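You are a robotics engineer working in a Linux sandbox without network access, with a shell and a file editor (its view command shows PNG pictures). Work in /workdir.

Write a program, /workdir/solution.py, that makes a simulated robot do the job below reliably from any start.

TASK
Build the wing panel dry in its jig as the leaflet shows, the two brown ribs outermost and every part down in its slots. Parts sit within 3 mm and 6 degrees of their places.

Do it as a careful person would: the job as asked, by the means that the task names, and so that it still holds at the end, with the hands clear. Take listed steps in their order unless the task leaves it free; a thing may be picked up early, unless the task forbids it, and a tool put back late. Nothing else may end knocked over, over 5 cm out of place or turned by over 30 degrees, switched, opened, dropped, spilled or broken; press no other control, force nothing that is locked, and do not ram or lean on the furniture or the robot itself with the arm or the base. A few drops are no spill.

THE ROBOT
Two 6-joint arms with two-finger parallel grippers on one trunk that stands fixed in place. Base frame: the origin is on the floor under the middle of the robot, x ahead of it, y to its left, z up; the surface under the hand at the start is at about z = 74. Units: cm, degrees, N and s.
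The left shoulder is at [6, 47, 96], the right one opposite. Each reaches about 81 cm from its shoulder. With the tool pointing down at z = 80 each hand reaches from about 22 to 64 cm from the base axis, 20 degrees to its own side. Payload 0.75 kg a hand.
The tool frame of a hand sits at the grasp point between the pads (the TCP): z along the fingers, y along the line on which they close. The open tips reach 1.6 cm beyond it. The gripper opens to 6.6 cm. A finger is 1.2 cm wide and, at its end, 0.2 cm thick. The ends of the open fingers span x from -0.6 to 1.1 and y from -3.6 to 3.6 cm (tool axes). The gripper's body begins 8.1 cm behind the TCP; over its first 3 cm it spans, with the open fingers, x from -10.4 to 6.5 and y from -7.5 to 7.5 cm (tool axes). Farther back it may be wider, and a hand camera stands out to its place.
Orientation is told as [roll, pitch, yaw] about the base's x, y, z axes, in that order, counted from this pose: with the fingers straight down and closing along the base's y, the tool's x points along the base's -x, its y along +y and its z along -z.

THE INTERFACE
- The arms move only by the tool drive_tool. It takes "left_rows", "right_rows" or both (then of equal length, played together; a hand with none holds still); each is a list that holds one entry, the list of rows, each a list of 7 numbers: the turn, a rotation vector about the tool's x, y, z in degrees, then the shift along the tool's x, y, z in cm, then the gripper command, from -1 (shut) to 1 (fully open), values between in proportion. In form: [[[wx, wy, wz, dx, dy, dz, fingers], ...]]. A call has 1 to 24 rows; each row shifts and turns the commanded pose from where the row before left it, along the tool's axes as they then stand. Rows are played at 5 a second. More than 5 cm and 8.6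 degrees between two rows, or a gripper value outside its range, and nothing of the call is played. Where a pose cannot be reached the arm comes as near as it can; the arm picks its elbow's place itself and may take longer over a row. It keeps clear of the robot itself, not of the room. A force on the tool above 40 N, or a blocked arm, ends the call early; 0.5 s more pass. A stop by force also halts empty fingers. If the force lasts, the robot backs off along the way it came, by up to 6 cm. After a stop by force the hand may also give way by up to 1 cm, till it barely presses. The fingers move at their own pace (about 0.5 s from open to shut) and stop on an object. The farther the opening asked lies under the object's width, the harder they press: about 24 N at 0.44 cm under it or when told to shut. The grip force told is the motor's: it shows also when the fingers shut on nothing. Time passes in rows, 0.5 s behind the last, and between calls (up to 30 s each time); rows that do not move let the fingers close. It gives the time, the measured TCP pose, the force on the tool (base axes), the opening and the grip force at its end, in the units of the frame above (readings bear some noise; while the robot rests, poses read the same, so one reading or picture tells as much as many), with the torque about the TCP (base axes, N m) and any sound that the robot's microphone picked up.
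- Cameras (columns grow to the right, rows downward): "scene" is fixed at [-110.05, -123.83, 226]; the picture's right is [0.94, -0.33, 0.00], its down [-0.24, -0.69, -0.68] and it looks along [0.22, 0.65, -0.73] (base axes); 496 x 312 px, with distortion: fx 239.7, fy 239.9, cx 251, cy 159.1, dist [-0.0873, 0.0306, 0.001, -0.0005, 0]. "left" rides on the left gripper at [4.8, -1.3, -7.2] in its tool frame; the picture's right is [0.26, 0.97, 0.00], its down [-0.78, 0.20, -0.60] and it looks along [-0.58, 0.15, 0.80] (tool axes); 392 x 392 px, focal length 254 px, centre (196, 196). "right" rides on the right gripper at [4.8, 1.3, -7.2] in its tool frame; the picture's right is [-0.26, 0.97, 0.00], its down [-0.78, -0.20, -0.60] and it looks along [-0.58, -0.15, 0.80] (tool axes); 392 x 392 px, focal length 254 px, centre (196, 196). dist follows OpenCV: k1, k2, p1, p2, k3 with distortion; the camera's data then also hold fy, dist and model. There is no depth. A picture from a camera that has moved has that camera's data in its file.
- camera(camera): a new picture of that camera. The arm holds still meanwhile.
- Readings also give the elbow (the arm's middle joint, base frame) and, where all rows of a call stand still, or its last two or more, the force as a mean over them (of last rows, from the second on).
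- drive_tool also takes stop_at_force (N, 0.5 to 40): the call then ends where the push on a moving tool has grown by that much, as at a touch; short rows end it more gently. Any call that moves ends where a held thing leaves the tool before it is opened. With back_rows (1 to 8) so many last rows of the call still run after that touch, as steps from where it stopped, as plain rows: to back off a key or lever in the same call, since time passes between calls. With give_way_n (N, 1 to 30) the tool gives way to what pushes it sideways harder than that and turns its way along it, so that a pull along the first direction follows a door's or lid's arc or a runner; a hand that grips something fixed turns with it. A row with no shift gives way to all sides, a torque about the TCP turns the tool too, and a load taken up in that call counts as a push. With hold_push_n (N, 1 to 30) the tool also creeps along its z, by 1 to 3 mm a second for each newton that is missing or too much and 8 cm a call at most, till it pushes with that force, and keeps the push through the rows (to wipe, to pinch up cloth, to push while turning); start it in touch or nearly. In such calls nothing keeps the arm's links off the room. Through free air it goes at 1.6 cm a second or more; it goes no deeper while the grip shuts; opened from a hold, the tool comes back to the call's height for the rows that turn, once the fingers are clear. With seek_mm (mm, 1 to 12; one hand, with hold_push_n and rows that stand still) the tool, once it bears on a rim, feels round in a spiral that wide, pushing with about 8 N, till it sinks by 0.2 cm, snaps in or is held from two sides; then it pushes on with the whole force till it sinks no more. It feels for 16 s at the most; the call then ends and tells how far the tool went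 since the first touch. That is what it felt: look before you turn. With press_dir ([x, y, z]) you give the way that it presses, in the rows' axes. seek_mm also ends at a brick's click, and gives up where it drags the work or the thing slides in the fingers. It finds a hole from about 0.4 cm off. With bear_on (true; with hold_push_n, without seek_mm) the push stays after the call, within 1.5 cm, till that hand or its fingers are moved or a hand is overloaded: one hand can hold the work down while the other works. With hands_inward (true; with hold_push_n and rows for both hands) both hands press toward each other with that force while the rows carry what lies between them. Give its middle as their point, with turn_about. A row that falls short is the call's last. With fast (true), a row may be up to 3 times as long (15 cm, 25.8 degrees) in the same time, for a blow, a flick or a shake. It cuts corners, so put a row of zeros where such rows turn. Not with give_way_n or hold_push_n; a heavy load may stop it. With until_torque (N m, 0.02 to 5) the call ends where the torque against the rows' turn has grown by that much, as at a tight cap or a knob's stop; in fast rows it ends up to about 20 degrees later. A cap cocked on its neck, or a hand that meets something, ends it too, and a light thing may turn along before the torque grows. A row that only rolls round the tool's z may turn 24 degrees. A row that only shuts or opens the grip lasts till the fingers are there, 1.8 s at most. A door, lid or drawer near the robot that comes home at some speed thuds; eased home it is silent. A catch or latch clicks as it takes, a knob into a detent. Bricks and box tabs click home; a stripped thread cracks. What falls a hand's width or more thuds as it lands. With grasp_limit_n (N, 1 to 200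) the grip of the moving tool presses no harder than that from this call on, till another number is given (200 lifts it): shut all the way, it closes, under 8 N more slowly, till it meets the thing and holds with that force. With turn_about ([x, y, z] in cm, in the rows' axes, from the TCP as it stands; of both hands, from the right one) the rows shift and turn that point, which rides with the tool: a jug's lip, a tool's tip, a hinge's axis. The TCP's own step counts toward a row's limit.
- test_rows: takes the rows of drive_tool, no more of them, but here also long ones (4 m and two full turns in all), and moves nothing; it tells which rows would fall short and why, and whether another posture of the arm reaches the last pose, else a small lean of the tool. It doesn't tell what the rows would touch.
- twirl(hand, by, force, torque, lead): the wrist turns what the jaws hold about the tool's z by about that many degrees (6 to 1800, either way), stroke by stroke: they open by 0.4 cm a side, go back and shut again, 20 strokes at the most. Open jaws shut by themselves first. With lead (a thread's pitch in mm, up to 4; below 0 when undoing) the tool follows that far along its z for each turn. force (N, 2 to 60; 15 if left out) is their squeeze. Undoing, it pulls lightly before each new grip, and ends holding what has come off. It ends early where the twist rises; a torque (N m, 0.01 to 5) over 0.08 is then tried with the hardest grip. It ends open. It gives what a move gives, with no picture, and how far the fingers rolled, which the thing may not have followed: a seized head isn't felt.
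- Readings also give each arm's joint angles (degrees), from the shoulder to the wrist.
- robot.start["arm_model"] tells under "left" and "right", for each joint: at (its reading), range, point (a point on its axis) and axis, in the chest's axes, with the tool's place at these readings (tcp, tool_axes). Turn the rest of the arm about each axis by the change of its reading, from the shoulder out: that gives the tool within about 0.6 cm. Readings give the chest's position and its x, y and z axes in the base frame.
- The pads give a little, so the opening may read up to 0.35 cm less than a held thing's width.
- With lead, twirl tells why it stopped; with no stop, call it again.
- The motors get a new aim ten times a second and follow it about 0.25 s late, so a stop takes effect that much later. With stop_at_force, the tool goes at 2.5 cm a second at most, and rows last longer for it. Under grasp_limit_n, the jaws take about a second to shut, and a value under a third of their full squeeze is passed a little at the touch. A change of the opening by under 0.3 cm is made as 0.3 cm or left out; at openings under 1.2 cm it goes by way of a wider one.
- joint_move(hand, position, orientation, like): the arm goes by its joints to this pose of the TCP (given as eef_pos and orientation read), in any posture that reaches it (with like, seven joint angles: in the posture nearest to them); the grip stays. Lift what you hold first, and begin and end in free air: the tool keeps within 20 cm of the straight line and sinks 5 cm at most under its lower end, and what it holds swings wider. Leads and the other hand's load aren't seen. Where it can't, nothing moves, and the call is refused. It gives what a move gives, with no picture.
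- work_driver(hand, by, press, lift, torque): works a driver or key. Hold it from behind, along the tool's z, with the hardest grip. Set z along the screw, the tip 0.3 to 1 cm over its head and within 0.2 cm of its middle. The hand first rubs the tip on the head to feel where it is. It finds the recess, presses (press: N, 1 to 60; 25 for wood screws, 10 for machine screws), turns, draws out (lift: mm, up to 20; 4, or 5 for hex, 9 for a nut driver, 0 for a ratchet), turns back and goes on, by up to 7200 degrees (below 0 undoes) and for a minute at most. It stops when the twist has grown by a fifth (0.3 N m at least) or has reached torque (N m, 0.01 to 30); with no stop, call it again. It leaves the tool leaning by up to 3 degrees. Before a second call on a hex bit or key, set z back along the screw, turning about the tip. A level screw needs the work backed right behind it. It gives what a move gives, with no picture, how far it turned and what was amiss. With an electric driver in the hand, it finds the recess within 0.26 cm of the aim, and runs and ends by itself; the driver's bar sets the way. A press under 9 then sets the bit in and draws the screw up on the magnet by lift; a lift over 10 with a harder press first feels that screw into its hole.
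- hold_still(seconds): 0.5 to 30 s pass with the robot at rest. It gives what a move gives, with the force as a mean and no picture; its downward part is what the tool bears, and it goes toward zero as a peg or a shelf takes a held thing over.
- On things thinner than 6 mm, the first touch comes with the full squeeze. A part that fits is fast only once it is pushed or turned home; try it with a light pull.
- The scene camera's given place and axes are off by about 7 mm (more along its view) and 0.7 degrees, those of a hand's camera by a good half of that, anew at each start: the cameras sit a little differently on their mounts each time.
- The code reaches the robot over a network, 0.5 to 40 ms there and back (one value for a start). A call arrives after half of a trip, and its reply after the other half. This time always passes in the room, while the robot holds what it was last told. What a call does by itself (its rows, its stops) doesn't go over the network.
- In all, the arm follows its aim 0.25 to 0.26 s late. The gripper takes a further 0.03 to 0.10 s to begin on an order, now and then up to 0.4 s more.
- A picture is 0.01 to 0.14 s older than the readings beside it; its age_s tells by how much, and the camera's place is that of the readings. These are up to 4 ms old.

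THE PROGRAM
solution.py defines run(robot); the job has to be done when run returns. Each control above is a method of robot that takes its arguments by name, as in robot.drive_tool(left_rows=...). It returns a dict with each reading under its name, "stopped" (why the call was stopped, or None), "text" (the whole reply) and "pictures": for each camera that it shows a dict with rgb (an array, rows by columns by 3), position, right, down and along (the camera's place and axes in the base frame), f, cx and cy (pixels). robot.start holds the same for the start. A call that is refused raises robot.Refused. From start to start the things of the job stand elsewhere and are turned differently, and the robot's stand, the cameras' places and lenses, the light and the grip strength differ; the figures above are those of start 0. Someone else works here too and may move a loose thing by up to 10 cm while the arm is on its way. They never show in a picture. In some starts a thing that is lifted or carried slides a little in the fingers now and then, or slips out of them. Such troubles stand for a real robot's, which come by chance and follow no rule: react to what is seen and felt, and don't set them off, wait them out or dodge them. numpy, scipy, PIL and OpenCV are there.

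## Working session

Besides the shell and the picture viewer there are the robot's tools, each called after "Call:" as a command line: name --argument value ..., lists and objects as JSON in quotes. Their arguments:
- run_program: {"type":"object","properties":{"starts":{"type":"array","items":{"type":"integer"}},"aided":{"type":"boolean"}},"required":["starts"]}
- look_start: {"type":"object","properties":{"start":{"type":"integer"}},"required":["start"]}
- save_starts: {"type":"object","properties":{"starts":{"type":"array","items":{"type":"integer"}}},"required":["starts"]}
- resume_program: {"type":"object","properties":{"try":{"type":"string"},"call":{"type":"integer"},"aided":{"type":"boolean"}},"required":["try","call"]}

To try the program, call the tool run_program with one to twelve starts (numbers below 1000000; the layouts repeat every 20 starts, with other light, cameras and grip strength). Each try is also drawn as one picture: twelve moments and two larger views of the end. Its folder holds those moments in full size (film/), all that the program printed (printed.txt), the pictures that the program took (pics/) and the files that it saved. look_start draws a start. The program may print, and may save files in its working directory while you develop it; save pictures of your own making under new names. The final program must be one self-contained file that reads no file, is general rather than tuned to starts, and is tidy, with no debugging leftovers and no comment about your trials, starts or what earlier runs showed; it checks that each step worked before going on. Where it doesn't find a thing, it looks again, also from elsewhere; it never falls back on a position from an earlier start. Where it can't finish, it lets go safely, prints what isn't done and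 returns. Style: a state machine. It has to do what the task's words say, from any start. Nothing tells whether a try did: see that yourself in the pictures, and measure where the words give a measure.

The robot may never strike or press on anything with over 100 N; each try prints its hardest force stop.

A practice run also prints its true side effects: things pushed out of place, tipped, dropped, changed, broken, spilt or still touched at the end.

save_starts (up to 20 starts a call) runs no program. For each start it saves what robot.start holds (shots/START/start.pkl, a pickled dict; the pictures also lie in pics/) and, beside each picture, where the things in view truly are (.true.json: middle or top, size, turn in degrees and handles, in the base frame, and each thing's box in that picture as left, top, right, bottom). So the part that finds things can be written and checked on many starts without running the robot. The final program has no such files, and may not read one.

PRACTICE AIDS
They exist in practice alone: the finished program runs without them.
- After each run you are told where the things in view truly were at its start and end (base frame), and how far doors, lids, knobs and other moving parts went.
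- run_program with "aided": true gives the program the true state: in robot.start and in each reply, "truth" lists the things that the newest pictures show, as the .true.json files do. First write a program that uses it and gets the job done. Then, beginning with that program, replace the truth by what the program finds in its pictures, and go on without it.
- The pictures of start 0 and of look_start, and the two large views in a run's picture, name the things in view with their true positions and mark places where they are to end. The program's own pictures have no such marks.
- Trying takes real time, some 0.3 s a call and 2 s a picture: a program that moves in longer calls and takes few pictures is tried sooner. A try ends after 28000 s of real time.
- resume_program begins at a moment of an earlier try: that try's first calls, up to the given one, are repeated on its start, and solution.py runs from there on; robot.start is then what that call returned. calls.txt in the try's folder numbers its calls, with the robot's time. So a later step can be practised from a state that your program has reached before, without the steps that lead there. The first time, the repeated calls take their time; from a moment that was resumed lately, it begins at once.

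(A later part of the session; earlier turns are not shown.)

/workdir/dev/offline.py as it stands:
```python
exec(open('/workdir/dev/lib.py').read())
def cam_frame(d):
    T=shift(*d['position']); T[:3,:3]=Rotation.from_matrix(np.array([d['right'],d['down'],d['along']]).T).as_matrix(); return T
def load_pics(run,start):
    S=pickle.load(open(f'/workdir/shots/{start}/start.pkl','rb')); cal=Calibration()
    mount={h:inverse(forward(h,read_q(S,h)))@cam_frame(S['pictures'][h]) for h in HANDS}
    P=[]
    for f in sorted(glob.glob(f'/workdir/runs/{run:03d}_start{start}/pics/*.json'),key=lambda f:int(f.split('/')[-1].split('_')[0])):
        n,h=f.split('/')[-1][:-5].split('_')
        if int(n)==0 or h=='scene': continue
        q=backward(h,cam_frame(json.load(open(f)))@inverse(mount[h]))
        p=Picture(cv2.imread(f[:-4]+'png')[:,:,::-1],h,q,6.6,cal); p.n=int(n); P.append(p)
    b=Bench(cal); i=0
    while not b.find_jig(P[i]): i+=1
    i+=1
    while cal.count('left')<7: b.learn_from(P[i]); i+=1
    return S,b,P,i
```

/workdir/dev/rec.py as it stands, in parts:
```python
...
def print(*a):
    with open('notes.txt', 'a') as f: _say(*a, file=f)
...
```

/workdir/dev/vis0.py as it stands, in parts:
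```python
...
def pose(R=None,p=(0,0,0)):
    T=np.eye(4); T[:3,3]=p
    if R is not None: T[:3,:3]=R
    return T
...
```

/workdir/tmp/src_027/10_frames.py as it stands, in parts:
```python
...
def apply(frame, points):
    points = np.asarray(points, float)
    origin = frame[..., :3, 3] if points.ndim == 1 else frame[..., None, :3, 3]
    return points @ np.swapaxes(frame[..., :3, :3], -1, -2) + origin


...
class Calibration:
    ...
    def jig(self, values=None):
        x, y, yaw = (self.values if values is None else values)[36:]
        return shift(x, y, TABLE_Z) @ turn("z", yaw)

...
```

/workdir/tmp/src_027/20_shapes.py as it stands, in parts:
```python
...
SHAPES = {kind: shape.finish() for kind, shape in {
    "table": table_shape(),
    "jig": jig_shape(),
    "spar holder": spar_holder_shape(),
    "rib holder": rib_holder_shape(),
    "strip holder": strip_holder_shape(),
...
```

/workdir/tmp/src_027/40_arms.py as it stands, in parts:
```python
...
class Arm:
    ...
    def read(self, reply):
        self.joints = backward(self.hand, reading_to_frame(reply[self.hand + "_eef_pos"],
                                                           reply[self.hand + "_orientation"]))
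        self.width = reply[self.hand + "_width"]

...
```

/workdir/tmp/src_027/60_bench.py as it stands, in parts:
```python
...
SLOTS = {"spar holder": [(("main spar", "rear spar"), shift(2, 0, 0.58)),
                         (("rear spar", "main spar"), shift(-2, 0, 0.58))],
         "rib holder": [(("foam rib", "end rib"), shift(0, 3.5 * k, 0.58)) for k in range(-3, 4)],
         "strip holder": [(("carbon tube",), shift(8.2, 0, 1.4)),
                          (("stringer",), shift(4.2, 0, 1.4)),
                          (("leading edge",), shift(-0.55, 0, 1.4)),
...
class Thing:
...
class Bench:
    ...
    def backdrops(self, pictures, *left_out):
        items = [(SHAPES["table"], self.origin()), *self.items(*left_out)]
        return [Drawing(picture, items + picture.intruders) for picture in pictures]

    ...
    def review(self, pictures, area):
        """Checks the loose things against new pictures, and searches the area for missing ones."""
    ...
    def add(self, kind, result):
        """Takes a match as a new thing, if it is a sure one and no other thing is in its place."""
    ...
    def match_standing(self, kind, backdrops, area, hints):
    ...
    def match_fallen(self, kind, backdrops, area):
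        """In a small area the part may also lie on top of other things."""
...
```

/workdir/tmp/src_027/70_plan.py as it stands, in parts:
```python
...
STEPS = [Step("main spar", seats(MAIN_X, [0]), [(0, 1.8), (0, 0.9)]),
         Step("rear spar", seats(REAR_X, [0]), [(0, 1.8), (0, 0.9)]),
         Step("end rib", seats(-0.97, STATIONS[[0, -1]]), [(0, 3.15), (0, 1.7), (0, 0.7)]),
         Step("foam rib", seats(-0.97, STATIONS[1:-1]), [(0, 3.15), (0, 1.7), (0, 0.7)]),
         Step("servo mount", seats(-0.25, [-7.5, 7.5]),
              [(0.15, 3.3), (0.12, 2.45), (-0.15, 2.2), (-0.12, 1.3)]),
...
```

View /workdir/tmp/a.png

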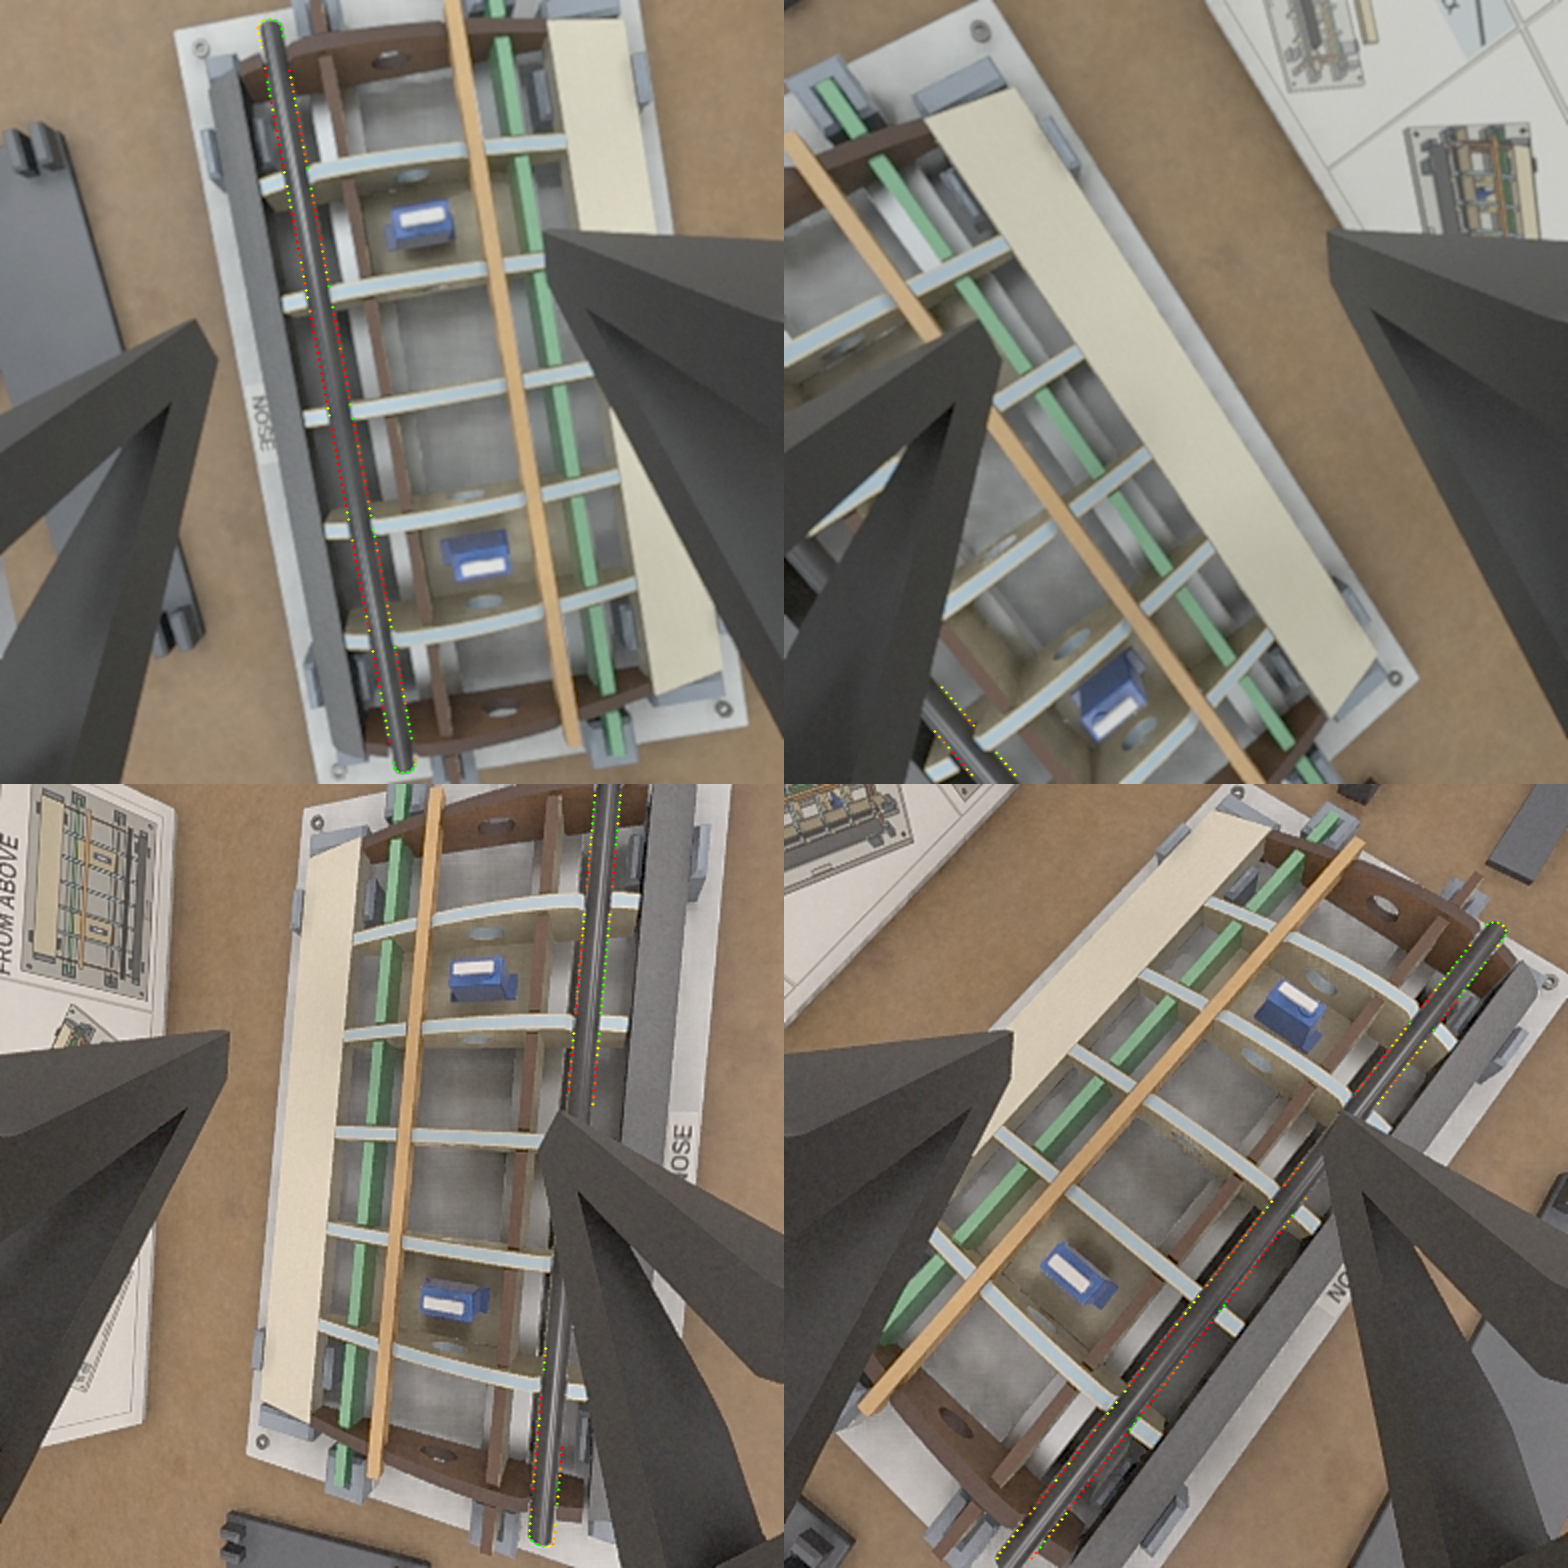

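Call:
run_program --starts '[148,149,150,151,152,153,154,155]' --aided false

```text
start 148: the program ran to its end; ended at 1441 s after 790 calls; force stops 0; side effects: none; picture: runs/029_start148/film.png
truly, at the start (base frame, cm): main spar middle [41.2, -7.7, 76.0], turned -84.0 degrees; rear spar middle [37.2, -8.2, 75.5], turned -84.0 degrees; end rib middle [60.2, 29.7, 76.1], turned -86.0 degrees; foam core rib middle [59.6, 36.7, 76.1], turned -86.0 degrees; foam core rib middle [59.9, 33.2, 76.1], turned -86.0 degrees; foam core rib middle [60.4, 26.2, 76.1], turned -86.0 degrees; foam core rib middle [60.7, 22.7, 76.1], turned -86.0 degrees; foam core rib middle [61.2, 15.7, 76.1], turned -86.0 degrees; end rib middle [61.0, 19.2, 76.1], turned -86.0 degrees; servo mount middle [37.7, 15.7, 75.5], turned -31.0 degrees; servo mount middle [37.0, 28.2, 75.5], turned 86.0 degrees; carbon tube middle [47.0, -32.4, 75.9], turned -11.0 degrees; spruce stringer middle [46.2, -36.4, 75.8], turned -11.0 degrees; leading edge strip middle [45.3, -41.0, 76.5], turned -11.0 degrees; trailing edge strip middle [58.9, -56.0, 74.8], turned -141.0 degrees; spar holder middle [39.2, -7.9, 74.8], turned -84.0 degrees
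truly, at the end (base frame, cm): main spar middle [52.2, -8.5, 77.6], turned -90.0 degrees; rear spar middle [59.7, -8.5, 77.1], turned -90.0 degrees; end rib middle [55.2, 6.6, 77.7], turned -90.0 degrees; foam core rib middle [55.2, -18.5, 77.7], turned -90.0 degrees; foam core rib middle [55.2, -13.4, 77.7], turned -90.0 degrees; foam core rib middle [55.2, -8.5, 77.7], turned -90.0 degrees; foam core rib middle [55.2, -3.5, 77.7], turned -90.0 degrees; foam core rib middle [55.2, 1.6, 77.7], turned -90.0 degrees; end rib middle [55.2, -23.5, 77.7], turned -90.0 degrees; servo mount middle [56.0, -15.9, 77.7], turned -90.0 degrees; servo mount middle [56.0, -0.9, 77.7], turned -90.0 degrees; carbon tube middle [50.1, -8.4, 78.4], turned -90.0 degrees; spruce stringer middle [57.7, -8.4, 78.2], turned -90.0 degrees; leading edge strip middle [47.6, -8.6, 77.3], turned -90.0 degrees; trailing edge strip middle [63.8, -8.5, 76.8], turned -90.0 degrees; blue mailer left inner wall middle [46.7, -68.1, 74.1], turned to -0.0 degrees (shut 90.0, open 0.0)
truly, parts that move: blue mailer left inner wall turns from 90 (shut) to 0 (open) degrees: 0 at the start, 0 to 0 on the way, -0 at the end
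The wing panel is built.

start 149: the program ran to its end; ended at 2143 s after 873 calls; force stops 0; side effects: none; picture: runs/029_start149/film.png
truly, at the start (base frame, cm): main spar middle [32.3, -2.0, 76.0], turned -91.0 degrees; rear spar middle [30.4, 5.7, 75.5], turned -91.0 degrees; end rib middle [62.0, 36.8, 76.1], turned -90.0 degrees; foam core rib middle [62.0, 43.8, 76.1], turned -90.0 degrees; foam core rib middle [62.0, 40.3, 76.1], turned -90.0 degrees; foam core rib middle [62.0, 33.3, 76.1], turned -90.0 degrees; foam core rib middle [62.0, 29.8, 76.1], turned -90.0 degrees; foam core rib middle [62.1, 22.8, 76.1], turned -90.0 degrees; end rib middle [62.1, 26.3, 76.1], turned -90.0 degrees; servo mount middle [40.8, 39.1, 75.5], turned -78.0 degrees; servo mount middle [41.5, 20.7, 75.5], turned -51.0 degrees; carbon tube middle [49.6, -29.5, 75.9], turned -20.0 degrees; spruce stringer middle [48.2, -33.2, 75.8], turned -20.0 degrees; leading edge strip middle [46.6, -37.6, 76.5], turned -20.0 degrees; trailing edge strip middle [44.4, -43.5, 76.0], turned -20.0 degrees; spar holder middle [30.3, -1.9, 74.8], turned -91.0 degrees
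truly, at the end (base frame, cm): main spar middle [47.2, -3.5, 77.6], turned -90.0 degrees; rear spar middle [54.7, -3.5, 77.1], turned -90.0 degrees; foam core rib middle [50.2, -8.5, 77.7], turned -90.0 degrees; foam core rib middle [50.2, -13.5, 77.7], turned -90.0 degrees; foam core rib middle [50.2, 1.5, 77.7], turned -90.0 degrees; foam core rib middle [50.2, -3.5, 77.7], turned -90.0 degrees; end rib middle [50.1, -18.5, 77.7], turned -90.0 degrees; servo mount middle [50.9, -11.1, 77.7], turned -90.0 degrees; carbon tube middle [45.1, -3.5, 78.4], turned 90.0 degrees; spruce stringer middle [52.7, -3.4, 78.2], turned 90.0 degrees; leading edge strip middle [58.6, -16.2, 78.4], turned -34.0 degrees; trailing edge strip middle [44.4, -43.5, 76.0], turned -20.0 degrees; blue mailer left inner wall middle [41.7, -63.1, 74.1], turned to 0.0 degrees (shut 90.0, open 0.0); blue mailer left wall top middle [41.7, -66.5, 74.1], turned to 0.0 degrees (shut 90.0, open 0.0); blue mailer left front ear middle [33.0, -71.0, 74.1], turned to -0.0 degrees (shut 90.0, open 0.0); blue mailer left outer wall middle [41.7, -70.0, 74.1], turned to -0.0 degrees (shut 90.0, open 0.0)
truly, parts that move: blue mailer left inner wall turns from 90 (shut) to 0 (open) degrees: 0 at the start, 0 to 0 on the way, 0 at the end; blue mailer left wall top turns from 90 (shut) to 0 (open) degrees: 0 at the start, 0 to 0 on the way, 0 at the end; blue mailer left front ear turns from 90 (shut) to 0 (open) degrees: -0 at the start, -0 to -0 on the way, -0 at the end; blue mailer left outer wall turns from 90 (shut) to 0 (open) degrees: -0 at the start, -0 to -0 on the way, -0 at the end; blue mailer left back ear turns from 90 (shut) to 0 (open) degrees: 0 at the start, 0 to 0 on the way, 0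 at the end; blue mailer left lid wing turns from 90 (shut) to 0 (open) degrees: 0 at the start, 0 to 0 on the way, 0 at the end; blue mailer front wall turns from 90 (shut) to 0 (open) degrees: 0 at the start, 0 to 0 on the way, 0 at the end
Not done, since the leading edge is not where it was. Not in place: leading edge (1), trailing edge (1).

start 150: the program ran to its end; ended at 1329 s after 739 calls; force stops 0; side effects: none; picture: runs/029_start150/film.png
truly, at the start (base frame, cm): main spar middle [32.2, 2.2, 76.0], turned -90.0 degrees; rear spar middle [28.2, 2.3, 75.5], turned -90.0 degrees; end rib middle [55.8, 37.6, 76.1], turned -79.0 degrees; foam core rib middle [54.4, 44.5, 76.1], turned -79.0 degrees; foam core rib middle [55.1, 41.0, 76.1], turned -79.0 degrees; foam core rib middle [56.5, 34.2, 76.1], turned -79.0 degrees; foam core rib middle [57.2, 30.7, 76.1], turned -79.0 degrees; foam core rib middle [58.6, 23.9, 76.1], turned -79.0 degrees; end rib middle [57.9, 27.3, 76.1], turned -79.0 degrees; servo mount middle [31.0, 34.3, 75.5], turned 144.0 degrees; servo mount middle [40.7, 26.7, 75.5], turned 41.0 degrees; carbon tube middle [43.6, -21.7, 75.9], turned 4.0 degrees; spruce stringer middle [43.9, -25.7, 75.8], turned 4.0 degrees; leading edge strip middle [44.2, -30.4, 76.5], turned 4.0 degrees; trailing edge strip middle [49.4, -40.3, 75.4], turned 169.0 degrees; spar holder middle [30.2, 2.2, 74.8], turned -90.0 degrees
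truly, at the end (base frame, cm): main spar middle [47.2, 1.5, 77.6], turned -90.0 degrees; rear spar middle [54.7, 1.5, 77.1], turned -90.0 degrees; end rib middle [50.2, 16.5, 77.7], turned -90.0 degrees; foam core rib middle [50.2, 11.6, 77.7], turned -90.0 degrees; foam core rib middle [50.2, -8.5, 77.7], turned -90.0 degrees; foam core rib middle [50.2, 6.5, 77.7], turned -90.0 degrees; foam core rib middle [50.2, 1.6, 77.7], turned -90.0 degrees; foam core rib middle [50.2, -3.4, 77.7], turned -90.0 degrees; end rib middle [50.2, -13.5, 77.7], turned -90.0 degrees; servo mount middle [51.0, -5.9, 77.7], turned -90.0 degrees; servo mount middle [50.9, 8.9, 77.7], turned -90.0 degrees; carbon tube middle [45.1, 1.6, 78.4], turned -90.0 degrees; spruce stringer middle [52.7, 1.6, 78.2], turned -90.0 degrees; leading edge strip middle [42.5, 1.4, 77.3], turned -90.0 degrees; trailing edge strip middle [58.9, 1.4, 76.8], turned -90.0 degrees; blue mailer left inner wall middle [41.7, -58.1, 74.1], turned to 0.0 degrees (shut 90.0, open 0.0)
truly, parts that move: blue mailer left inner wall turns from 90 (shut) to 0 (open) degrees: 0 at the start, 0 to 0 on the way, 0 at the end; blue mailer left outer wall turns from 90 (shut) to 0 (open) degrees: -0 at the start, -0 to -0 on the way, -0 at the end; blue mailer front wall turns from 90 (shut) to 0 (open) degrees: 0 at the start, 0 to 0 on the way, 0 at the end
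The wing panel is built.

start 151: the program ran to its end; ended at 1452 s after 748 calls; force stops 0; side effects: none; picture: runs/029_start151/film.png
truly, at the start (base frame, cm): main spar middle [33.0, -9.0, 76.0], turned -89.0 degrees; rear spar middle [29.0, -9.1, 75.5], turned -89.0 degrees; servo mount middle [43.8, 12.2, 75.5], turned 109.0 degrees; carbon tube middle [44.8, -35.7, 75.9], turned 1.0 degrees; spruce stringer middle [44.8, -39.7, 75.8], turned 1.0 degrees; leading edge strip middle [44.9, -44.4, 76.5], turned 1.0 degrees; trailing edge strip middle [53.1, -57.1, 74.6], turned 0.0 degrees; spar holder middle [31.0, -9.1, 74.8], turned -89.0 degrees; strip holder middle [44.9, -43.9, 75.0], turned -89.0 degrees
truly, at the end (base frame, cm): main spar middle [47.2, -13.5, 77.6], turned -90.0 degrees; rear spar middle [54.7, -13.5, 77.1], turned 90.0 degrees; end rib middle [50.2, 1.5, 77.7], turned -90.0 degrees; foam core rib middle [50.2, -23.5, 77.7], turned -90.0 degrees; foam core rib middle [50.2, -18.5, 77.7], turned -90.0 degrees; foam core rib middle [50.2, -13.5, 77.7], turned -90.0 degrees; foam core rib middle [50.2, -8.5, 77.7], turned -90.0 degrees; foam core rib middle [50.2, -3.5, 77.7], turned -90.0 degrees; end rib middle [50.2, -28.5, 77.7], turned -90.0 degrees; servo mount middle [51.0, -5.9, 77.7], turned -90.0 degrees; servo mount middle [51.0, -21.1, 77.7], turned -90.0 degrees; carbon tube middle [45.1, -13.5, 78.4], turned -90.0 degrees; spruce stringer middle [52.7, -13.6, 78.2], turned -90.0 degrees; leading edge strip middle [42.6, -13.6, 77.3], turned -90.0 degrees; trailing edge strip middle [58.8, -13.6, 76.8], turned -90.0 degrees; strip holder middle [44.9, -43.9, 75.0], turned -89.0 degrees
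truly, parts that move: blue mailer left inner wall turns from 90 (shut) to 0 (open) degrees: 0 at the start, 0 to 0 on the way, 0 at the end; blue mailer left front ear turns from 90 (shut) to 0 (open) degrees: -0 at the start, -0 to -0 on the way, -0 at the end; blue mailer left outer wall turns from 90 (shut) to 0 (open) degrees: -0 at the start, -0 to -0 on the way, -0 at the end; blue mailer left back ear turns from 90 (shut) to 0 (open) degrees: 0 at the start, 0 to 0 on the way, 0 at the end; blue mailer left lid wing turns from 90 (shut) to 0 (open) degrees: 0 at the start, 0 to 0 on the way, 0 at the end; blue mailer left wall top turns from 90 (shut) to 0 (open) degrees: 0 at the start, 0 to 0 on the way, 0 at the end
The wing panel is built.

start 152: the program ran to its end; ended at 1364 s after 729 calls; force stops 0; side effects: none; picture: runs/029_start152/film.png
truly, at the start (base frame, cm): main spar middle [39.9, 0.4, 76.0], turned -84.0 degrees; rear spar middle [36.0, 0.0, 75.5], turned -84.0 degrees; end rib middle [52.4, 35.3, 76.1], turned -93.0 degrees; foam core rib middle [52.8, 42.3, 76.1], turned -93.0 degrees; foam core rib middle [52.6, 38.8, 76.1], turned -93.0 degrees; foam core rib middle [52.2, 31.8, 76.1], turned -93.0 degrees; foam core rib middle [52.0, 28.3, 76.1], turned -93.0 degrees; foam core rib middle [51.5, 21.3, 76.1], turned -93.0 degrees; end rib middle [51.7, 24.8, 76.1], turned -93.0 degrees; servo mount middle [39.5, 25.3, 75.5], turned -78.0 degrees; servo mount middle [38.6, 36.9, 75.5], turned 6.0 degrees; carbon tube middle [49.8, -25.1, 75.9], turned 1.0 degrees; spruce stringer middle [49.9, -29.1, 75.8], turned 1.0 degrees; leading edge strip middle [50.0, -33.8, 76.5], turned 1.0 degrees;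 trailing edge strip middle [53.0, -48.1, 74.6], turned 178.0 degrees; spar holder middle [37.9, 0.2, 74.8], turned -84.0 degrees
truly, at the end (base frame, cm): main spar middle [52.2, -3.5, 77.6], turned -90.0 degrees; rear spar middle [59.7, -3.5, 77.1], turned -90.0 degrees; end rib middle [55.2, -18.5, 77.7], turned -90.0 degrees; foam core rib middle [55.2, -13.5, 77.7], turned -90.0 degrees; foam core rib middle [55.2, -8.5, 77.7], turned -91.0 degrees; foam core rib middle [55.2, -3.5, 77.7], turned -90.0 degrees; foam core rib middle [55.2, 1.5, 77.7], turned -91.0 degrees; foam core rib middle [55.2, 6.5, 77.7], turned -91.0 degrees; end rib middle [55.2, 11.5, 77.7], turned -90.0 degrees; servo mount middle [56.0, -11.0, 77.7], turned -90.0 degrees; servo mount middle [56.0, 4.0, 77.7], turned -90.0 degrees; carbon tube middle [50.1, -3.3, 78.4], turned 90.0 degrees; spruce stringer middle [57.7, -3.5, 78.2], turned 90.0 degrees; leading edge strip middle [47.6, -3.4, 77.3], turned -90.0 degrees; trailing edge strip middle [63.8, -3.5, 76.8], turned -90.0 degrees; blue mailer left inner wall middle [46.7, -63.1, 74.1], turned to 0.0 degrees (shut 90.0, open 0.0)
truly, parts that move: blue mailer left inner wall turns from 90 (shut) to 0 (open) degrees: 0 at the start, 0 to 0 on the way, 0 at the end; blue mailer left wall top turns from 90 (shut) to 0 (open) degrees: 0 at the start, 0 to 0 on the way, 0 at the end; blue mailer left back ear turns from 90 (shut) to 0 (open) degrees: 0 at the start, 0 to 0 on the way, 0 at the end; blue mailer left front ear turns from 90 (shut) to 0 (open) degrees: -0 at the start, -0 to -0 on the way, -0 at the end; blue mailer left outer wall turns from 90 (shut) to 0 (open) degrees: -0 at the start, -0 to -0 on the way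, -0 at the end
The wing panel is built.

start 153: the program ran to its end; ended at 1494 s after 768 calls; force stops 0; side effects: none; picture: runs/029_start153/film.png
truly, at the start (base frame, cm): main spar middle [32.8, -21.6, 76.0], turned -87.0 degrees; rear spar middle [28.8, -21.8, 75.5], turned -87.0 degrees; carbon tube middle [44.3, -43.1, 75.9], turned 0.0 degrees; spruce stringer middle [44.2, -47.1, 75.8], turned 0.0 degrees; leading edge strip middle [54.6, -65.0, 75.1], turned -1.0 degrees; trailing edge strip middle [43.9, -56.2, 76.0], turned -14.0 degrees; spar holder middle [30.8, -21.7, 74.8], turned -87.0 degrees; strip holder middle [44.2, -51.3, 75.0], turned -90.0 degrees; wing panel leaflet middle [76.1, -15.0, 87.3], turned -88.0 degrees
truly, at the end (base frame, cm): main spar middle [47.2, -18.5, 77.6], turned 90.0 degrees; rear spar middle [54.7, -18.5, 77.1], turned 90.0 degrees; end rib middle [50.2, -33.5, 77.7], turned -90.0 degrees; foam core rib middle [50.2, -28.5, 77.7], turned -90.0 degrees; foam core rib middle [50.2, -23.5, 77.7], turned -90.0 degrees; foam core rib middle [50.2, -18.5, 77.7], turned -90.0 degrees; foam core rib middle [50.2, -13.5, 77.7], turned -90.0 degrees; foam core rib middle [50.2, -8.5, 77.7], turned -90.0 degrees; end rib middle [50.2, -3.5, 77.7], turned -90.0 degrees; servo mount middle [51.0, -25.9, 77.7], turned -90.0 degrees; servo mount middle [50.9, -11.1, 77.7], turned -90.0 degrees; carbon tube middle [45.1, -18.4, 78.4], turned -90.0 degrees; spruce stringer middle [52.7, -18.6, 78.2], turned -90.0 degrees; leading edge strip middle [42.5, -18.6, 77.3], turned -90.0 degrees; trailing edge strip middle [58.8, -18.4, 76.8], turned -90.0 degrees; strip holder middle [44.2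, -51.3, 75.0], turned -90.0 degrees
truly, parts that move: blue mailer left inner wall turns from 90 (shut) to 0 (open) degrees: 0 at the start, 0 to 0 on the way, 0 at the end; blue mailer left outer wall turns from 90 (shut) to 0 (open) degrees: -0 at the start, -0 to -0 on the way, -0 at the end; blue mailer left front ear turns from 90 (shut) to 0 (open) degrees: -0 at the start, -0 to -0 on the way, -0 at the end; blue mailer left back ear turns from 90 (shut) to 0 (open) degrees: 0 at the start, 0 to 0 on the way, 0 at the end; blue mailer left wall top turns from 90 (shut) to 0 (open) degrees: 0 at the start, 0 to 0 on the way, 0 at the end; blue mailer left lid wing turns from 90 (shut) to 0 (open) degrees: 0 at the start, 0 to 0 on the way, 0 at the end
The wing panel is built.

start 154: the program ran to its end; ended at 1541 s after 799 calls; force stops 0; side effects: none; picture: runs/029_start154/film.png
truly, at the start (base frame, cm): main spar middle [35.3, -9.9, 76.0], turned -90.0 degrees; rear spar middle [30.3, 11.2, 74.9], turned -94.0 degrees; end rib middle [54.6, 30.5, 76.1], turned -74.0 degrees; foam core rib middle [52.6, 37.2, 76.1], turned -74.0 degrees; foam core rib middle [53.6, 33.8, 76.1], turned -74.0 degrees; foam core rib middle [55.6, 27.1, 76.1], turned -74.0 degrees; foam core rib middle [56.6, 23.7, 76.1], turned -74.0 degrees; foam core rib middle [58.5, 17.0, 76.1], turned -74.0 degrees; end rib middle [57.5, 20.4, 76.1], turned -74.0 degrees; servo mount middle [37.1, 16.8, 75.5], turned 100.0 degrees; servo mount middle [38.4, 25.4, 75.5], turned -116.0 degrees; carbon tube middle [58.3, -30.3, 75.9], turned 10.0 degrees; spruce stringer middle [59.0, -34.2, 75.8], turned 10.0 degrees; leading edge strip middle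 [59.8, -38.9, 76.5], turned 10.0 degrees; trailing edge strip middle [66.1, -49.8, 75.4], turned -18.0 degrees; spar holder middle [33.3, -9.9, 74.8], turned -90.0 degrees
truly, at the end (base frame, cm): main spar middle [47.2, -8.5, 77.6], turned -90.0 degrees; rear spar middle [54.7, -8.5, 77.1], turned -90.0 degrees; end rib middle [50.2, 6.5, 77.7], turned -90.0 degrees; foam core rib middle [50.2, -18.5, 77.7], turned -90.0 degrees; foam core rib middle [50.2, -13.5, 77.7], turned -91.0 degrees; foam core rib middle [50.2, 1.5, 77.7], turned -91.0 degrees; foam core rib middle [50.2, -8.5, 77.7], turned -91.0 degrees; foam core rib middle [50.2, -3.5, 77.7], turned -90.0 degrees; end rib middle [50.2, -23.5, 77.7], turned -91.0 degrees; servo mount middle [50.9, -1.0, 77.7], turned -89.0 degrees; servo mount middle [50.9, -16.0, 77.7], turned -90.0 degrees; carbon tube middle [45.1, -8.4, 78.4], turned 90.0 degrees; spruce stringer middle [52.7, -8.5, 78.2], turned 90.0 degrees; leading edge strip middle [42.6, -8.6, 77.3], turned -90.0 degrees; trailing edge strip middle [58.8, -8.6, 76.8], turned -90.0 degrees; blue mailer left inner wall middle [41.7, -68.1, 74.1], turned to 0.0 degrees (shut 90.0, open 0.0)
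truly, parts that move: blue mailer left inner wall turns from 90 (shut) to 0 (open) degrees: 0 at the start, 0 to 0 on the way, 0 at the end; blue mailer left front ear turns from 90 (shut) to 0 (open) degrees: -0 at the start, -0 to -0 on the way, -0 at the end; blue mailer left outer wall turns from 90 (shut) to 0 (open) degrees: -0 at the start, -0 to -0 on the way, -0 at the end; blue mailer left back ear turns from 90 (shut) to 0 (open) degrees: 0 at the start, 0 to 0 on the way, 0 at the end; blue mailer front wall turns from 90 (shut) to 0 (open) degrees: 0 at the start, 0 to 0 on the way, 0 at the end
The wing panel is built.

start 155: the program ran to its end; ended at 1360 s after 713 calls; force stops 0; side effects: none; picture: runs/029_start155/film.png
truly, at the start (base frame, cm): main spar middle [36.7, 3.2, 76.0], turned -81.0 degrees; rear spar middle [32.8, 2.5, 75.5], turned -81.0 degrees; end rib middle [52.0, 33.5, 76.1], turned -79.0 degrees; foam core rib middle [50.7, 40.4, 76.1], turned -79.0 degrees; foam core rib middle [51.4, 36.9, 76.1], turned -79.0 degrees; foam core rib middle [52.6, 30.1, 76.1], turned -79.0 degrees; foam core rib middle [53.3, 26.6, 76.1], turned -79.0 degrees; foam core rib middle [54.6, 19.7, 76.1], turned -79.0 degrees; end rib middle [53.9, 23.2, 76.1], turned -79.0 degrees; servo mount middle [38.1, 43.0, 75.5], turned -30.0 degrees; servo mount middle [35.6, 29.5, 75.5], turned -12.0 degrees; carbon tube middle [51.0, -29.1, 75.9], turned -2.0 degrees; spruce stringer middle [50.9, -33.1, 75.8], turned -2.0 degrees; leading edge strip middle [50.7, -37.8, 76.5], turned -2.0 degrees; trailing edge strip middle [51.3, -50.6, 75.6], turned -146.0 degrees; rib holder middle [52.6, 30.1, 74.7], turned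 -79.0 degrees
truly, at the end (base frame, cm): main spar middle [47.2, -3.5, 77.6], turned -90.0 degrees; rear spar middle [54.7, -3.5, 77.1], turned -90.0 degrees; end rib middle [50.2, 11.6, 77.7], turned -90.0 degrees; foam core rib middle [50.2, -13.4, 77.7], turned -90.0 degrees; foam core rib middle [50.2, -3.4, 77.7], turned -90.0 degrees; foam core rib middle [50.2, 6.5, 77.7], turned -90.0 degrees; foam core rib middle [50.2, -8.4, 77.7], turned -90.0 degrees; foam core rib middle [50.2, 1.6, 77.7], turned -90.0 degrees; end rib middle [50.2, -18.4, 77.7], turned -90.0 degrees; servo mount middle [51.1, -10.9, 77.7], turned -90.0 degrees; servo mount middle [51.0, 4.1, 77.7], turned -90.0 degrees; carbon tube middle [45.1, -3.4, 78.4], turned 90.0 degrees; spruce stringer middle [52.7, -3.5, 78.2], turned 90.0 degrees; leading edge strip middle [42.6, -3.6, 77.3], turned -90.0 degrees; trailing edge strip middle [58.8, -3.5, 76.8], turned -90.0 degrees; blue mailer left inner wall middle [41.7, -63.1, 74.1], turned to -0.0 degrees (shut 90.0, open 0.0)
truly, parts that move: blue mailer left inner wall turns from 90 (shut) to 0 (open) degrees: 0 at the start, 0 to 0 on the way, -0 at the end
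The wing panel is built.
```

```bash
cd /workdir && cat tmp/sh.py; awk '{printf "%s:%s:%s ", $1,$2,substr($4,1,1)}' runs/029_start149/calls.txt | tr ' ' '\n' | sed -n 640,760p | tr '\n' ' '; echo; ls runs/029_start149/pics | grep png | sort -n | tail -100 | sed 's/.png//; s/ight//; s/eft//' | tr '\n' ' '
```

```text
import sys,glob,cv2,numpy as np
sys.path[:0]=['/workdir']
from tools import sheet
d=sys.argv[1]; lo,hi=int(sys.argv[2]),int(sys.argv[3]); cols=int(sys.argv[4]) if len(sys.argv)>4 else 4
ims=[]
for f in sorted(glob.glob(d+'/pics/*.png'),key=lambda f:int(f.split('/')[-1].split('_')[0])):
    n=int(f.split('/')[-1].split('_')[0])
    if lo<=n<=hi and 'scene' not in f:
        im=cv2.imread(f); cv2.putText(im,f.split('/')[-1][:-4],(5,18),0,0.6,(0,255,255),2); ims.append(im)
sheet(ims,'/workdir/tmp/a.png',cols)
640:1181.7:d 641:1182.5:j 642:1185.8:d 643:1185.8:c 644:1187.5:d 645:1187.5:c 646:1192.6:d 647:1192.6:c 648:1226.7:d 649:1226.7:c 650:1229.5:d 651:1229.5:c 652:1231.8:d 653:1231.8:c 654:1237.2:d 655:1239.9:d 656:1245.3:d 657:1247.4:d 658:1247.4:c 659:1250.0:d 660:1250.0:c 661:1285.4:d 662:1287.1:d 663:1291.6:d 664:1291.6:c 665:1294.0:d 666:1294.0:c 667:1299.3:d 668:1299.3:c 669:1303.0:d 670:1303.0:c 671:1306.0:d 672:1306.0:c 673:1311.4:d 674:1314.1:d 675:1319.3:d 676:1319.3:c 677:1322.0:d 678:1322.0:c 679:1325.9:d 680:1325.9:c 681:1331.7:d 682:1333.2:d 683:1333.2:c 684:1368.5:d 685:1370.7:d 686:1373.8:d 687:1373.8:c 688:1378.2:d 689:1378.2:c 690:1381.5:d 691:1381.5:c 692:1387.4:d 693:1389.5:d 694:1389.5:c 695:1395.0:d 696:1395.0:c 697:1400.2:d 698:1404.1:d 699:1404.1:c 700:1406.9:d 701:1406.9:c 702:1412.0:d 703:1412.0:c 704:1417.7:d 705:1419.0:d 706:1419.0:c 707:1453.5:d 708:1458.8:d 709:1458.8:c 710:1462.3:d 711:1462.3:c 712:1468.2:d 713:1470.1:d 714:1470.1:c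 715:1475.8:d 716:1475.8:c 717:1480.1:d 718:1480.1:c 719:1485.5:d 720:1488.2:d 721:1492.8:d 722:1492.8:c 723:1497.5:d 724:1497.5:c 725:1500.5:d 726:1500.5:c 727:1506.3:d 728:1507.0:d 729:1507.0:c 730:1542.3:d 731:1545.7:d 732:1550.8:d 733:1550.8:c 734:1554.1:d 735:1554.1:c 736:1558.6:d 737:1558.6:c 738:1564.6:d 739:1569.9:d 740:1573.0:d 741:1573.0:c 742:1578.9:d 743:1582.2:d 744:1582.2:c 745:1584.6:d 746:1589.2:d 747:1589.2:c 748:1592.5:d 749:1592.5:c 750:1596.0:d 751:1596.0:c 752:1601.8:d 753:1603.3:d 754:1603.3:c 755:1638.4:d 756:1644.5:d 757:1647.2:d 758:1647.2:c 759:1650.3:d 760:1650.3:c 
641_r 644_r 655_r 658_l 672_r 673_l 677_r 679_r 682_r 697_r 699_r 701_r 704_r 706_r 708_r 713_l 715_l 720_r 722_r 724_r 726_r 728_r 732_l 734_l 736_l 739_l 744_r 746_r 748_r 751_r 753_r 756_l 758_l 760_l 763_l 767_r 769_r 772_r 774_r 776_r 780_l 782_l 784_l 787_l 792_r 794_r 796_r 800_r 803_r 806_l 808_l 810_l 813_l 818_r 820_r 822_r 824_r 826_r 829_l 831_l 834_l 836_l 840_r 842_r 844_r 847_r 849_r 853_l 855_l 857_l 859_l 862_l 866_r 869_r 871_r 874_r 876_r 879_l 881_l 883_l 885_l 889_r 892_r 895_r 897_r 899_r 902_l 904_l 906_l 908_l 911_r 914_r 916_r 919_r 921_r 923_r 928_l 930_l 932_l 936_r 
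```

Call:
save_starts --starts '[149]'

```text
shots/149: start.pkl, pics/000_scene.true.json, pics/000_right.true.json, pics/000_left.true.json
```

```bash
cd /workdir && sed -n 622,647p runs/029_start149/calls.txt | tr '\n' ';'; python3 - <<'E'
import cv2,numpy as np
ims=[]
for n in '672_right 677_right 679_right 682_right 697_right 699_right 701_right 704_right'.split():
    im=cv2.imread(f'/workdir/runs/029_start149/pics/{n}.png'); im=cv2.resize(im,(300,300),interpolation=cv2.INTER_AREA); cv2.putText(im,n,(5,18),0,0.6,(0,255,255),2); ims.append(im)
cv2.imwrite('/workdir/tmp/a.png',np.vstack([np.hstack(ims[:4]),np.hstack(ims[4:])]))
E
```

```text
622 1149.4 s drive_tool;623 1153.8 s drive_tool;624 1153.8 s camera;625 1158.4 s drive_tool;626 1158.4 s camera;627 1165.3 s drive_tool;628 1165.3 s camera;629 1166.3 s drive_tool;630 1167.4 s drive_tool;631 1168.3 s drive_tool;632 1170.2 s drive_tool;633 1171.0 s drive_tool;634 1171.7 s drive_tool;635 1172.8 s drive_tool;636 1174.9 s drive_tool;637 1178.1 s drive_tool;638 1178.8 s drive_tool;639 1179.9 s drive_tool;640 1181.7 s drive_tool;641 1182.5 s joint_move;642 1185.8 s drive_tool;643 1185.8 s camera;644 1187.5 s drive_tool;645 1187.5 s camera;646 1192.6 s drive_tool;647 1192.6 s camera;
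```

View /workdir/tmp/a.png

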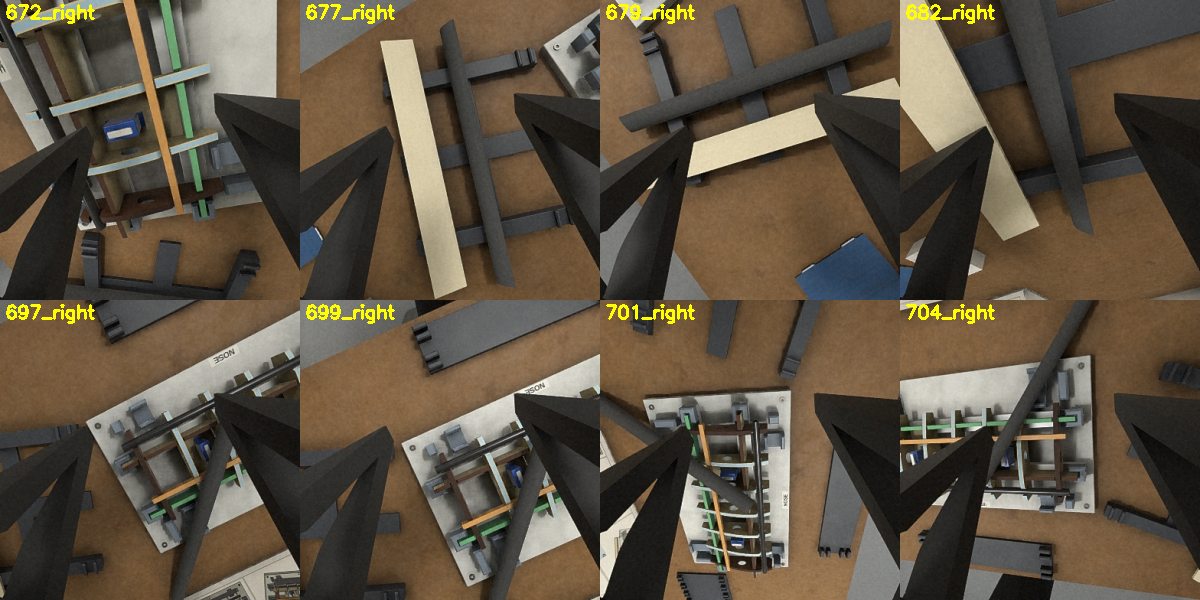

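```bash
cd /workdir && sed -n 350,439p src/30_vision.py; cat > tmp/t9.py <<'E'
exec(open('/workdir/dev/offline.py').read())
S,b,P,i=load_pics(29,149)
J=b.calibration.jig(); print(J[:3,3])
b.review(P[i:i+8],b.area())
b.things=[t for t in b.things if t.kind in SLOTS or t.kind=='trailing edge']
for st in STEPS[:-2]:
    for s in st.seats: t=Thing(st.kind,J@s); t.seat=s; b.things.append(t)
pickle.dump((S,b,[p for p in P if 690<p.n<800]),open('/workdir/tmp/c149.pkl','wb'))
b.fallen.add('leading edge')
for lo,hi,area in ((697,701,np.clip(np.array([55,-16])+[[-13],[13]],*b.area())),(704,715,np.clip(np.array([55,-16])+[[-21],[21]],*b.area())),(720,739,b.area()),(744,763,b.area())):
    Q=[p for p in P if lo<=p.n<=hi]; bk=b.backdrops(Q)
    for f in (lambda:b.match_standing('leading edge',bk,area,()),lambda:b.match_fallen('leading edge',bk,area)):
        r=f(); print(lo,round(r.score,2),r.count,r.count and (apply(r.pose,SHAPES['leading edge'].centre),r.pose[:3,1],r.pose[2,:3]))
E
python3 tmp/t9.py
```

```text
             for point in shape.scatter(face, number)]
    faces = [face for _, face in spots]
    return apply(lying, [point for point, _ in spots]), normals[faces], list(map(tuple, colours[faces]))


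class GainMaps:
    """How well the pictures bear out a colour at each cell of the level planes over an area."""

    CELL, LEVEL, SIDES = 0.33, 0.4, 8

    def __init__(self, backdrops, palette, width, area, reach):
        self.backdrops, self.palette, self.corner = backdrops, palette, np.array(area[0], float)
        self.cells = np.ceil((area[1] - self.corner) / self.CELL).astype(int)
        self.border = int(reach / self.CELL) + 2
        widths = [min(width * FOCAL / (backdrop.camera[2, 3] - TABLE_Z), 301) for backdrop in backdrops]
        self.gains = [colour_gains(backdrop, palette, int(pixels))
                      for backdrop, pixels in zip(backdrops, widths)]
        self.planes, self.maps = {}, {}

    def plane(self, level):
        """For each picture: where it shows the cells of that level, and the directions toward it."""
        if level not in self.planes:
            x, y = np.meshgrid(*(start + self.CELL * np.arange(-self.border, count + self.border)
                                 for start, count in zip(self.corner, self.cells)), indexing="ij")
            points = np.stack([x, y, np.full_like(x, TABLE_Z + level * self.LEVEL)], -1)
            views, cover = [], 0.7
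            for backdrop in self.backdrops:
                pixels, free = in_sight(backdrop, points)
                toward = backdrop.camera[:3, 3] - points
                toward *= (free / norm(toward))[..., None]
                cover += toward[..., 2] * sample(np.float32(~backdrop.hidden), pixels)
                views.append((pixels, toward))
            self.planes[level] = [(pixels, np.float32(toward / cover[..., None]))
                                  for pixels, toward in views]
        return self.planes[level]

    def of(self, colour, level, side):
        """The map for a face that looks toward one of the sides, or up if the side is -1."""
        key = colour, level, side
        if key not in self.maps:
            facing = np.float32([0, 0, 1] if side < 0 else turn("z", 360 * side / self.SIDES)[:3, 0])
            self.maps[key] = sum(sample(gains[colour], pixels) * np.maximum(toward @ facing, 0)
                                 for gains, (pixels, toward) in zip(self.gains, self.plane(level)))
        return self.maps[key]

    def peaks(self, points, normals, paint, count):
        """The best scores, and their places in the area, for coloured points that move as one."""
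        steps = np.round(points / [self.CELL, self.CELL, self.LEVEL]).astype(int)
        sides = np.round(np.arctan2(normals[:, 1], normals[:, 0]) * self.SIDES / 2 / np.pi) % self.SIDES
        total, (rows, columns) = np.zeros(self.cells, np.float32), self.cells.tolist()
        steps, sides = steps + [self.border, self.border, 0], np.where(normals[:, 2] < 0.5, sides, -1)
        for (i, j, level), side, colour in zip(steps.tolist(), sides.tolist(), paint):
            total += self.of(colour, level, side)[i:i + rows, j:j + columns]
        cells = np.argwhere((total >= cv2.dilate(total, np.ones((7, 7)))) & (total > 0))
        scores = total[tuple(cells.T)]
        return [(scores[k], self.corner + self.CELL * cells[k]) for k in np.argsort(-scores)[:count]]


def distinct(shape, candidates, count):
    """The best of some scored poses, with at most two of them in the same place."""
    kept, corners = [], [shape.low, shape.high]
    for score, pose in sorted(candidates, key=lambda candidate: -candidate[0]):
        apart = [norm(apply(pose, corners) - apply(other, corners)).max() for _, other in kept]
        if min(apart, default=9) > 1.6 and sum(distance < 4 for distance in apart) < 2:
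            kept.append((score, pose))
        if len(kept) == count:
            break
    return kept


def search(shape, lyings, backdrops, heights, area, count, width=9.0):
    """The likeliest poses of a shape by its colours, out of all places in the area (two corners)
    and all headings. It lies in one of the lyings (frames), at one of the heights over the table."""
    spots = [surface_spots(shape, lying) for lying in lyings]
    palette = sorted({colour for _, _, colours in spots for colour in colours})
    reach = max(norm(points[:, :2]).max() for points, _, _ in spots)
    maps = GainMaps(backdrops, palette, width, area, reach)
    each, found = count if len(lyings) == 1 else 3, []
    for lying, (points, normals, colours) in zip(lyings, spots):
        paint, candidates = [palette.index(colour) for colour in colours], []
        for turned in turn("z", np.linspace(0, 360, 2 * int(reach * 4.5), endpoint=False)):
            for height in heights:
                peaks = maps.peaks(apply(turned, points) + [0, 0, height], apply(turned, normals),
                                   paint, each)
                candidates += [(score, shift(*place, TABLE_Z + height) @ turned @ lying)
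                               for score, place in peaks]
        found += distinct(shape, candidates, each)
    return [pose for _, pose in sorted(found, key=lambda candidate: -candidate[0])[:count]]


[51.97 -3.45 74.  ]
697 0.15 132 (array([ 56.33, -13.81,  74.9 ]), array([-0.77,  0.63, -0.05]), array([ 0.34, -0.05,  0.94]))
697 0.28 311 (array([ 59.29, -16.67,  79.3 ]), array([-0.8 ,  0.58,  0.13]), array([0.38, 0.13, 0.91]))
704 0.33 314 (array([33.38, -0.18, 74.69]), array([-0.03, -1.  , -0.01]), array([-0.09, -0.01,  1.  ]))
704 0.34 361 (array([33.01,  1.81, 73.7 ]), array([0.02, 1.  , 0.01]), array([0.99, 0.01, 0.11]))
720 0.37 129 (array([33.2 ,  0.2 , 73.51]), array([ 0.02,  1.  , -0.  ]), array([-0.13, -0.  ,  0.99]))
720 0.45 172 (array([29.15,  0.03, 74.14]), array([ 0.  , -1.  ,  0.02]), array([ 0.64,  0.02, -0.77]))
744 0.4 118 (array([28.93,  0.06, 73.84]), array([-0.03, -1.  , -0.04]), array([-0.03, -0.04,  1.  ]))
744 0.51 151 (array([28.63, -3.76, 74.2 ]), array([-0.02, -1.  ,  0.02]), array([0.24, 0.02, 0.97]))
```

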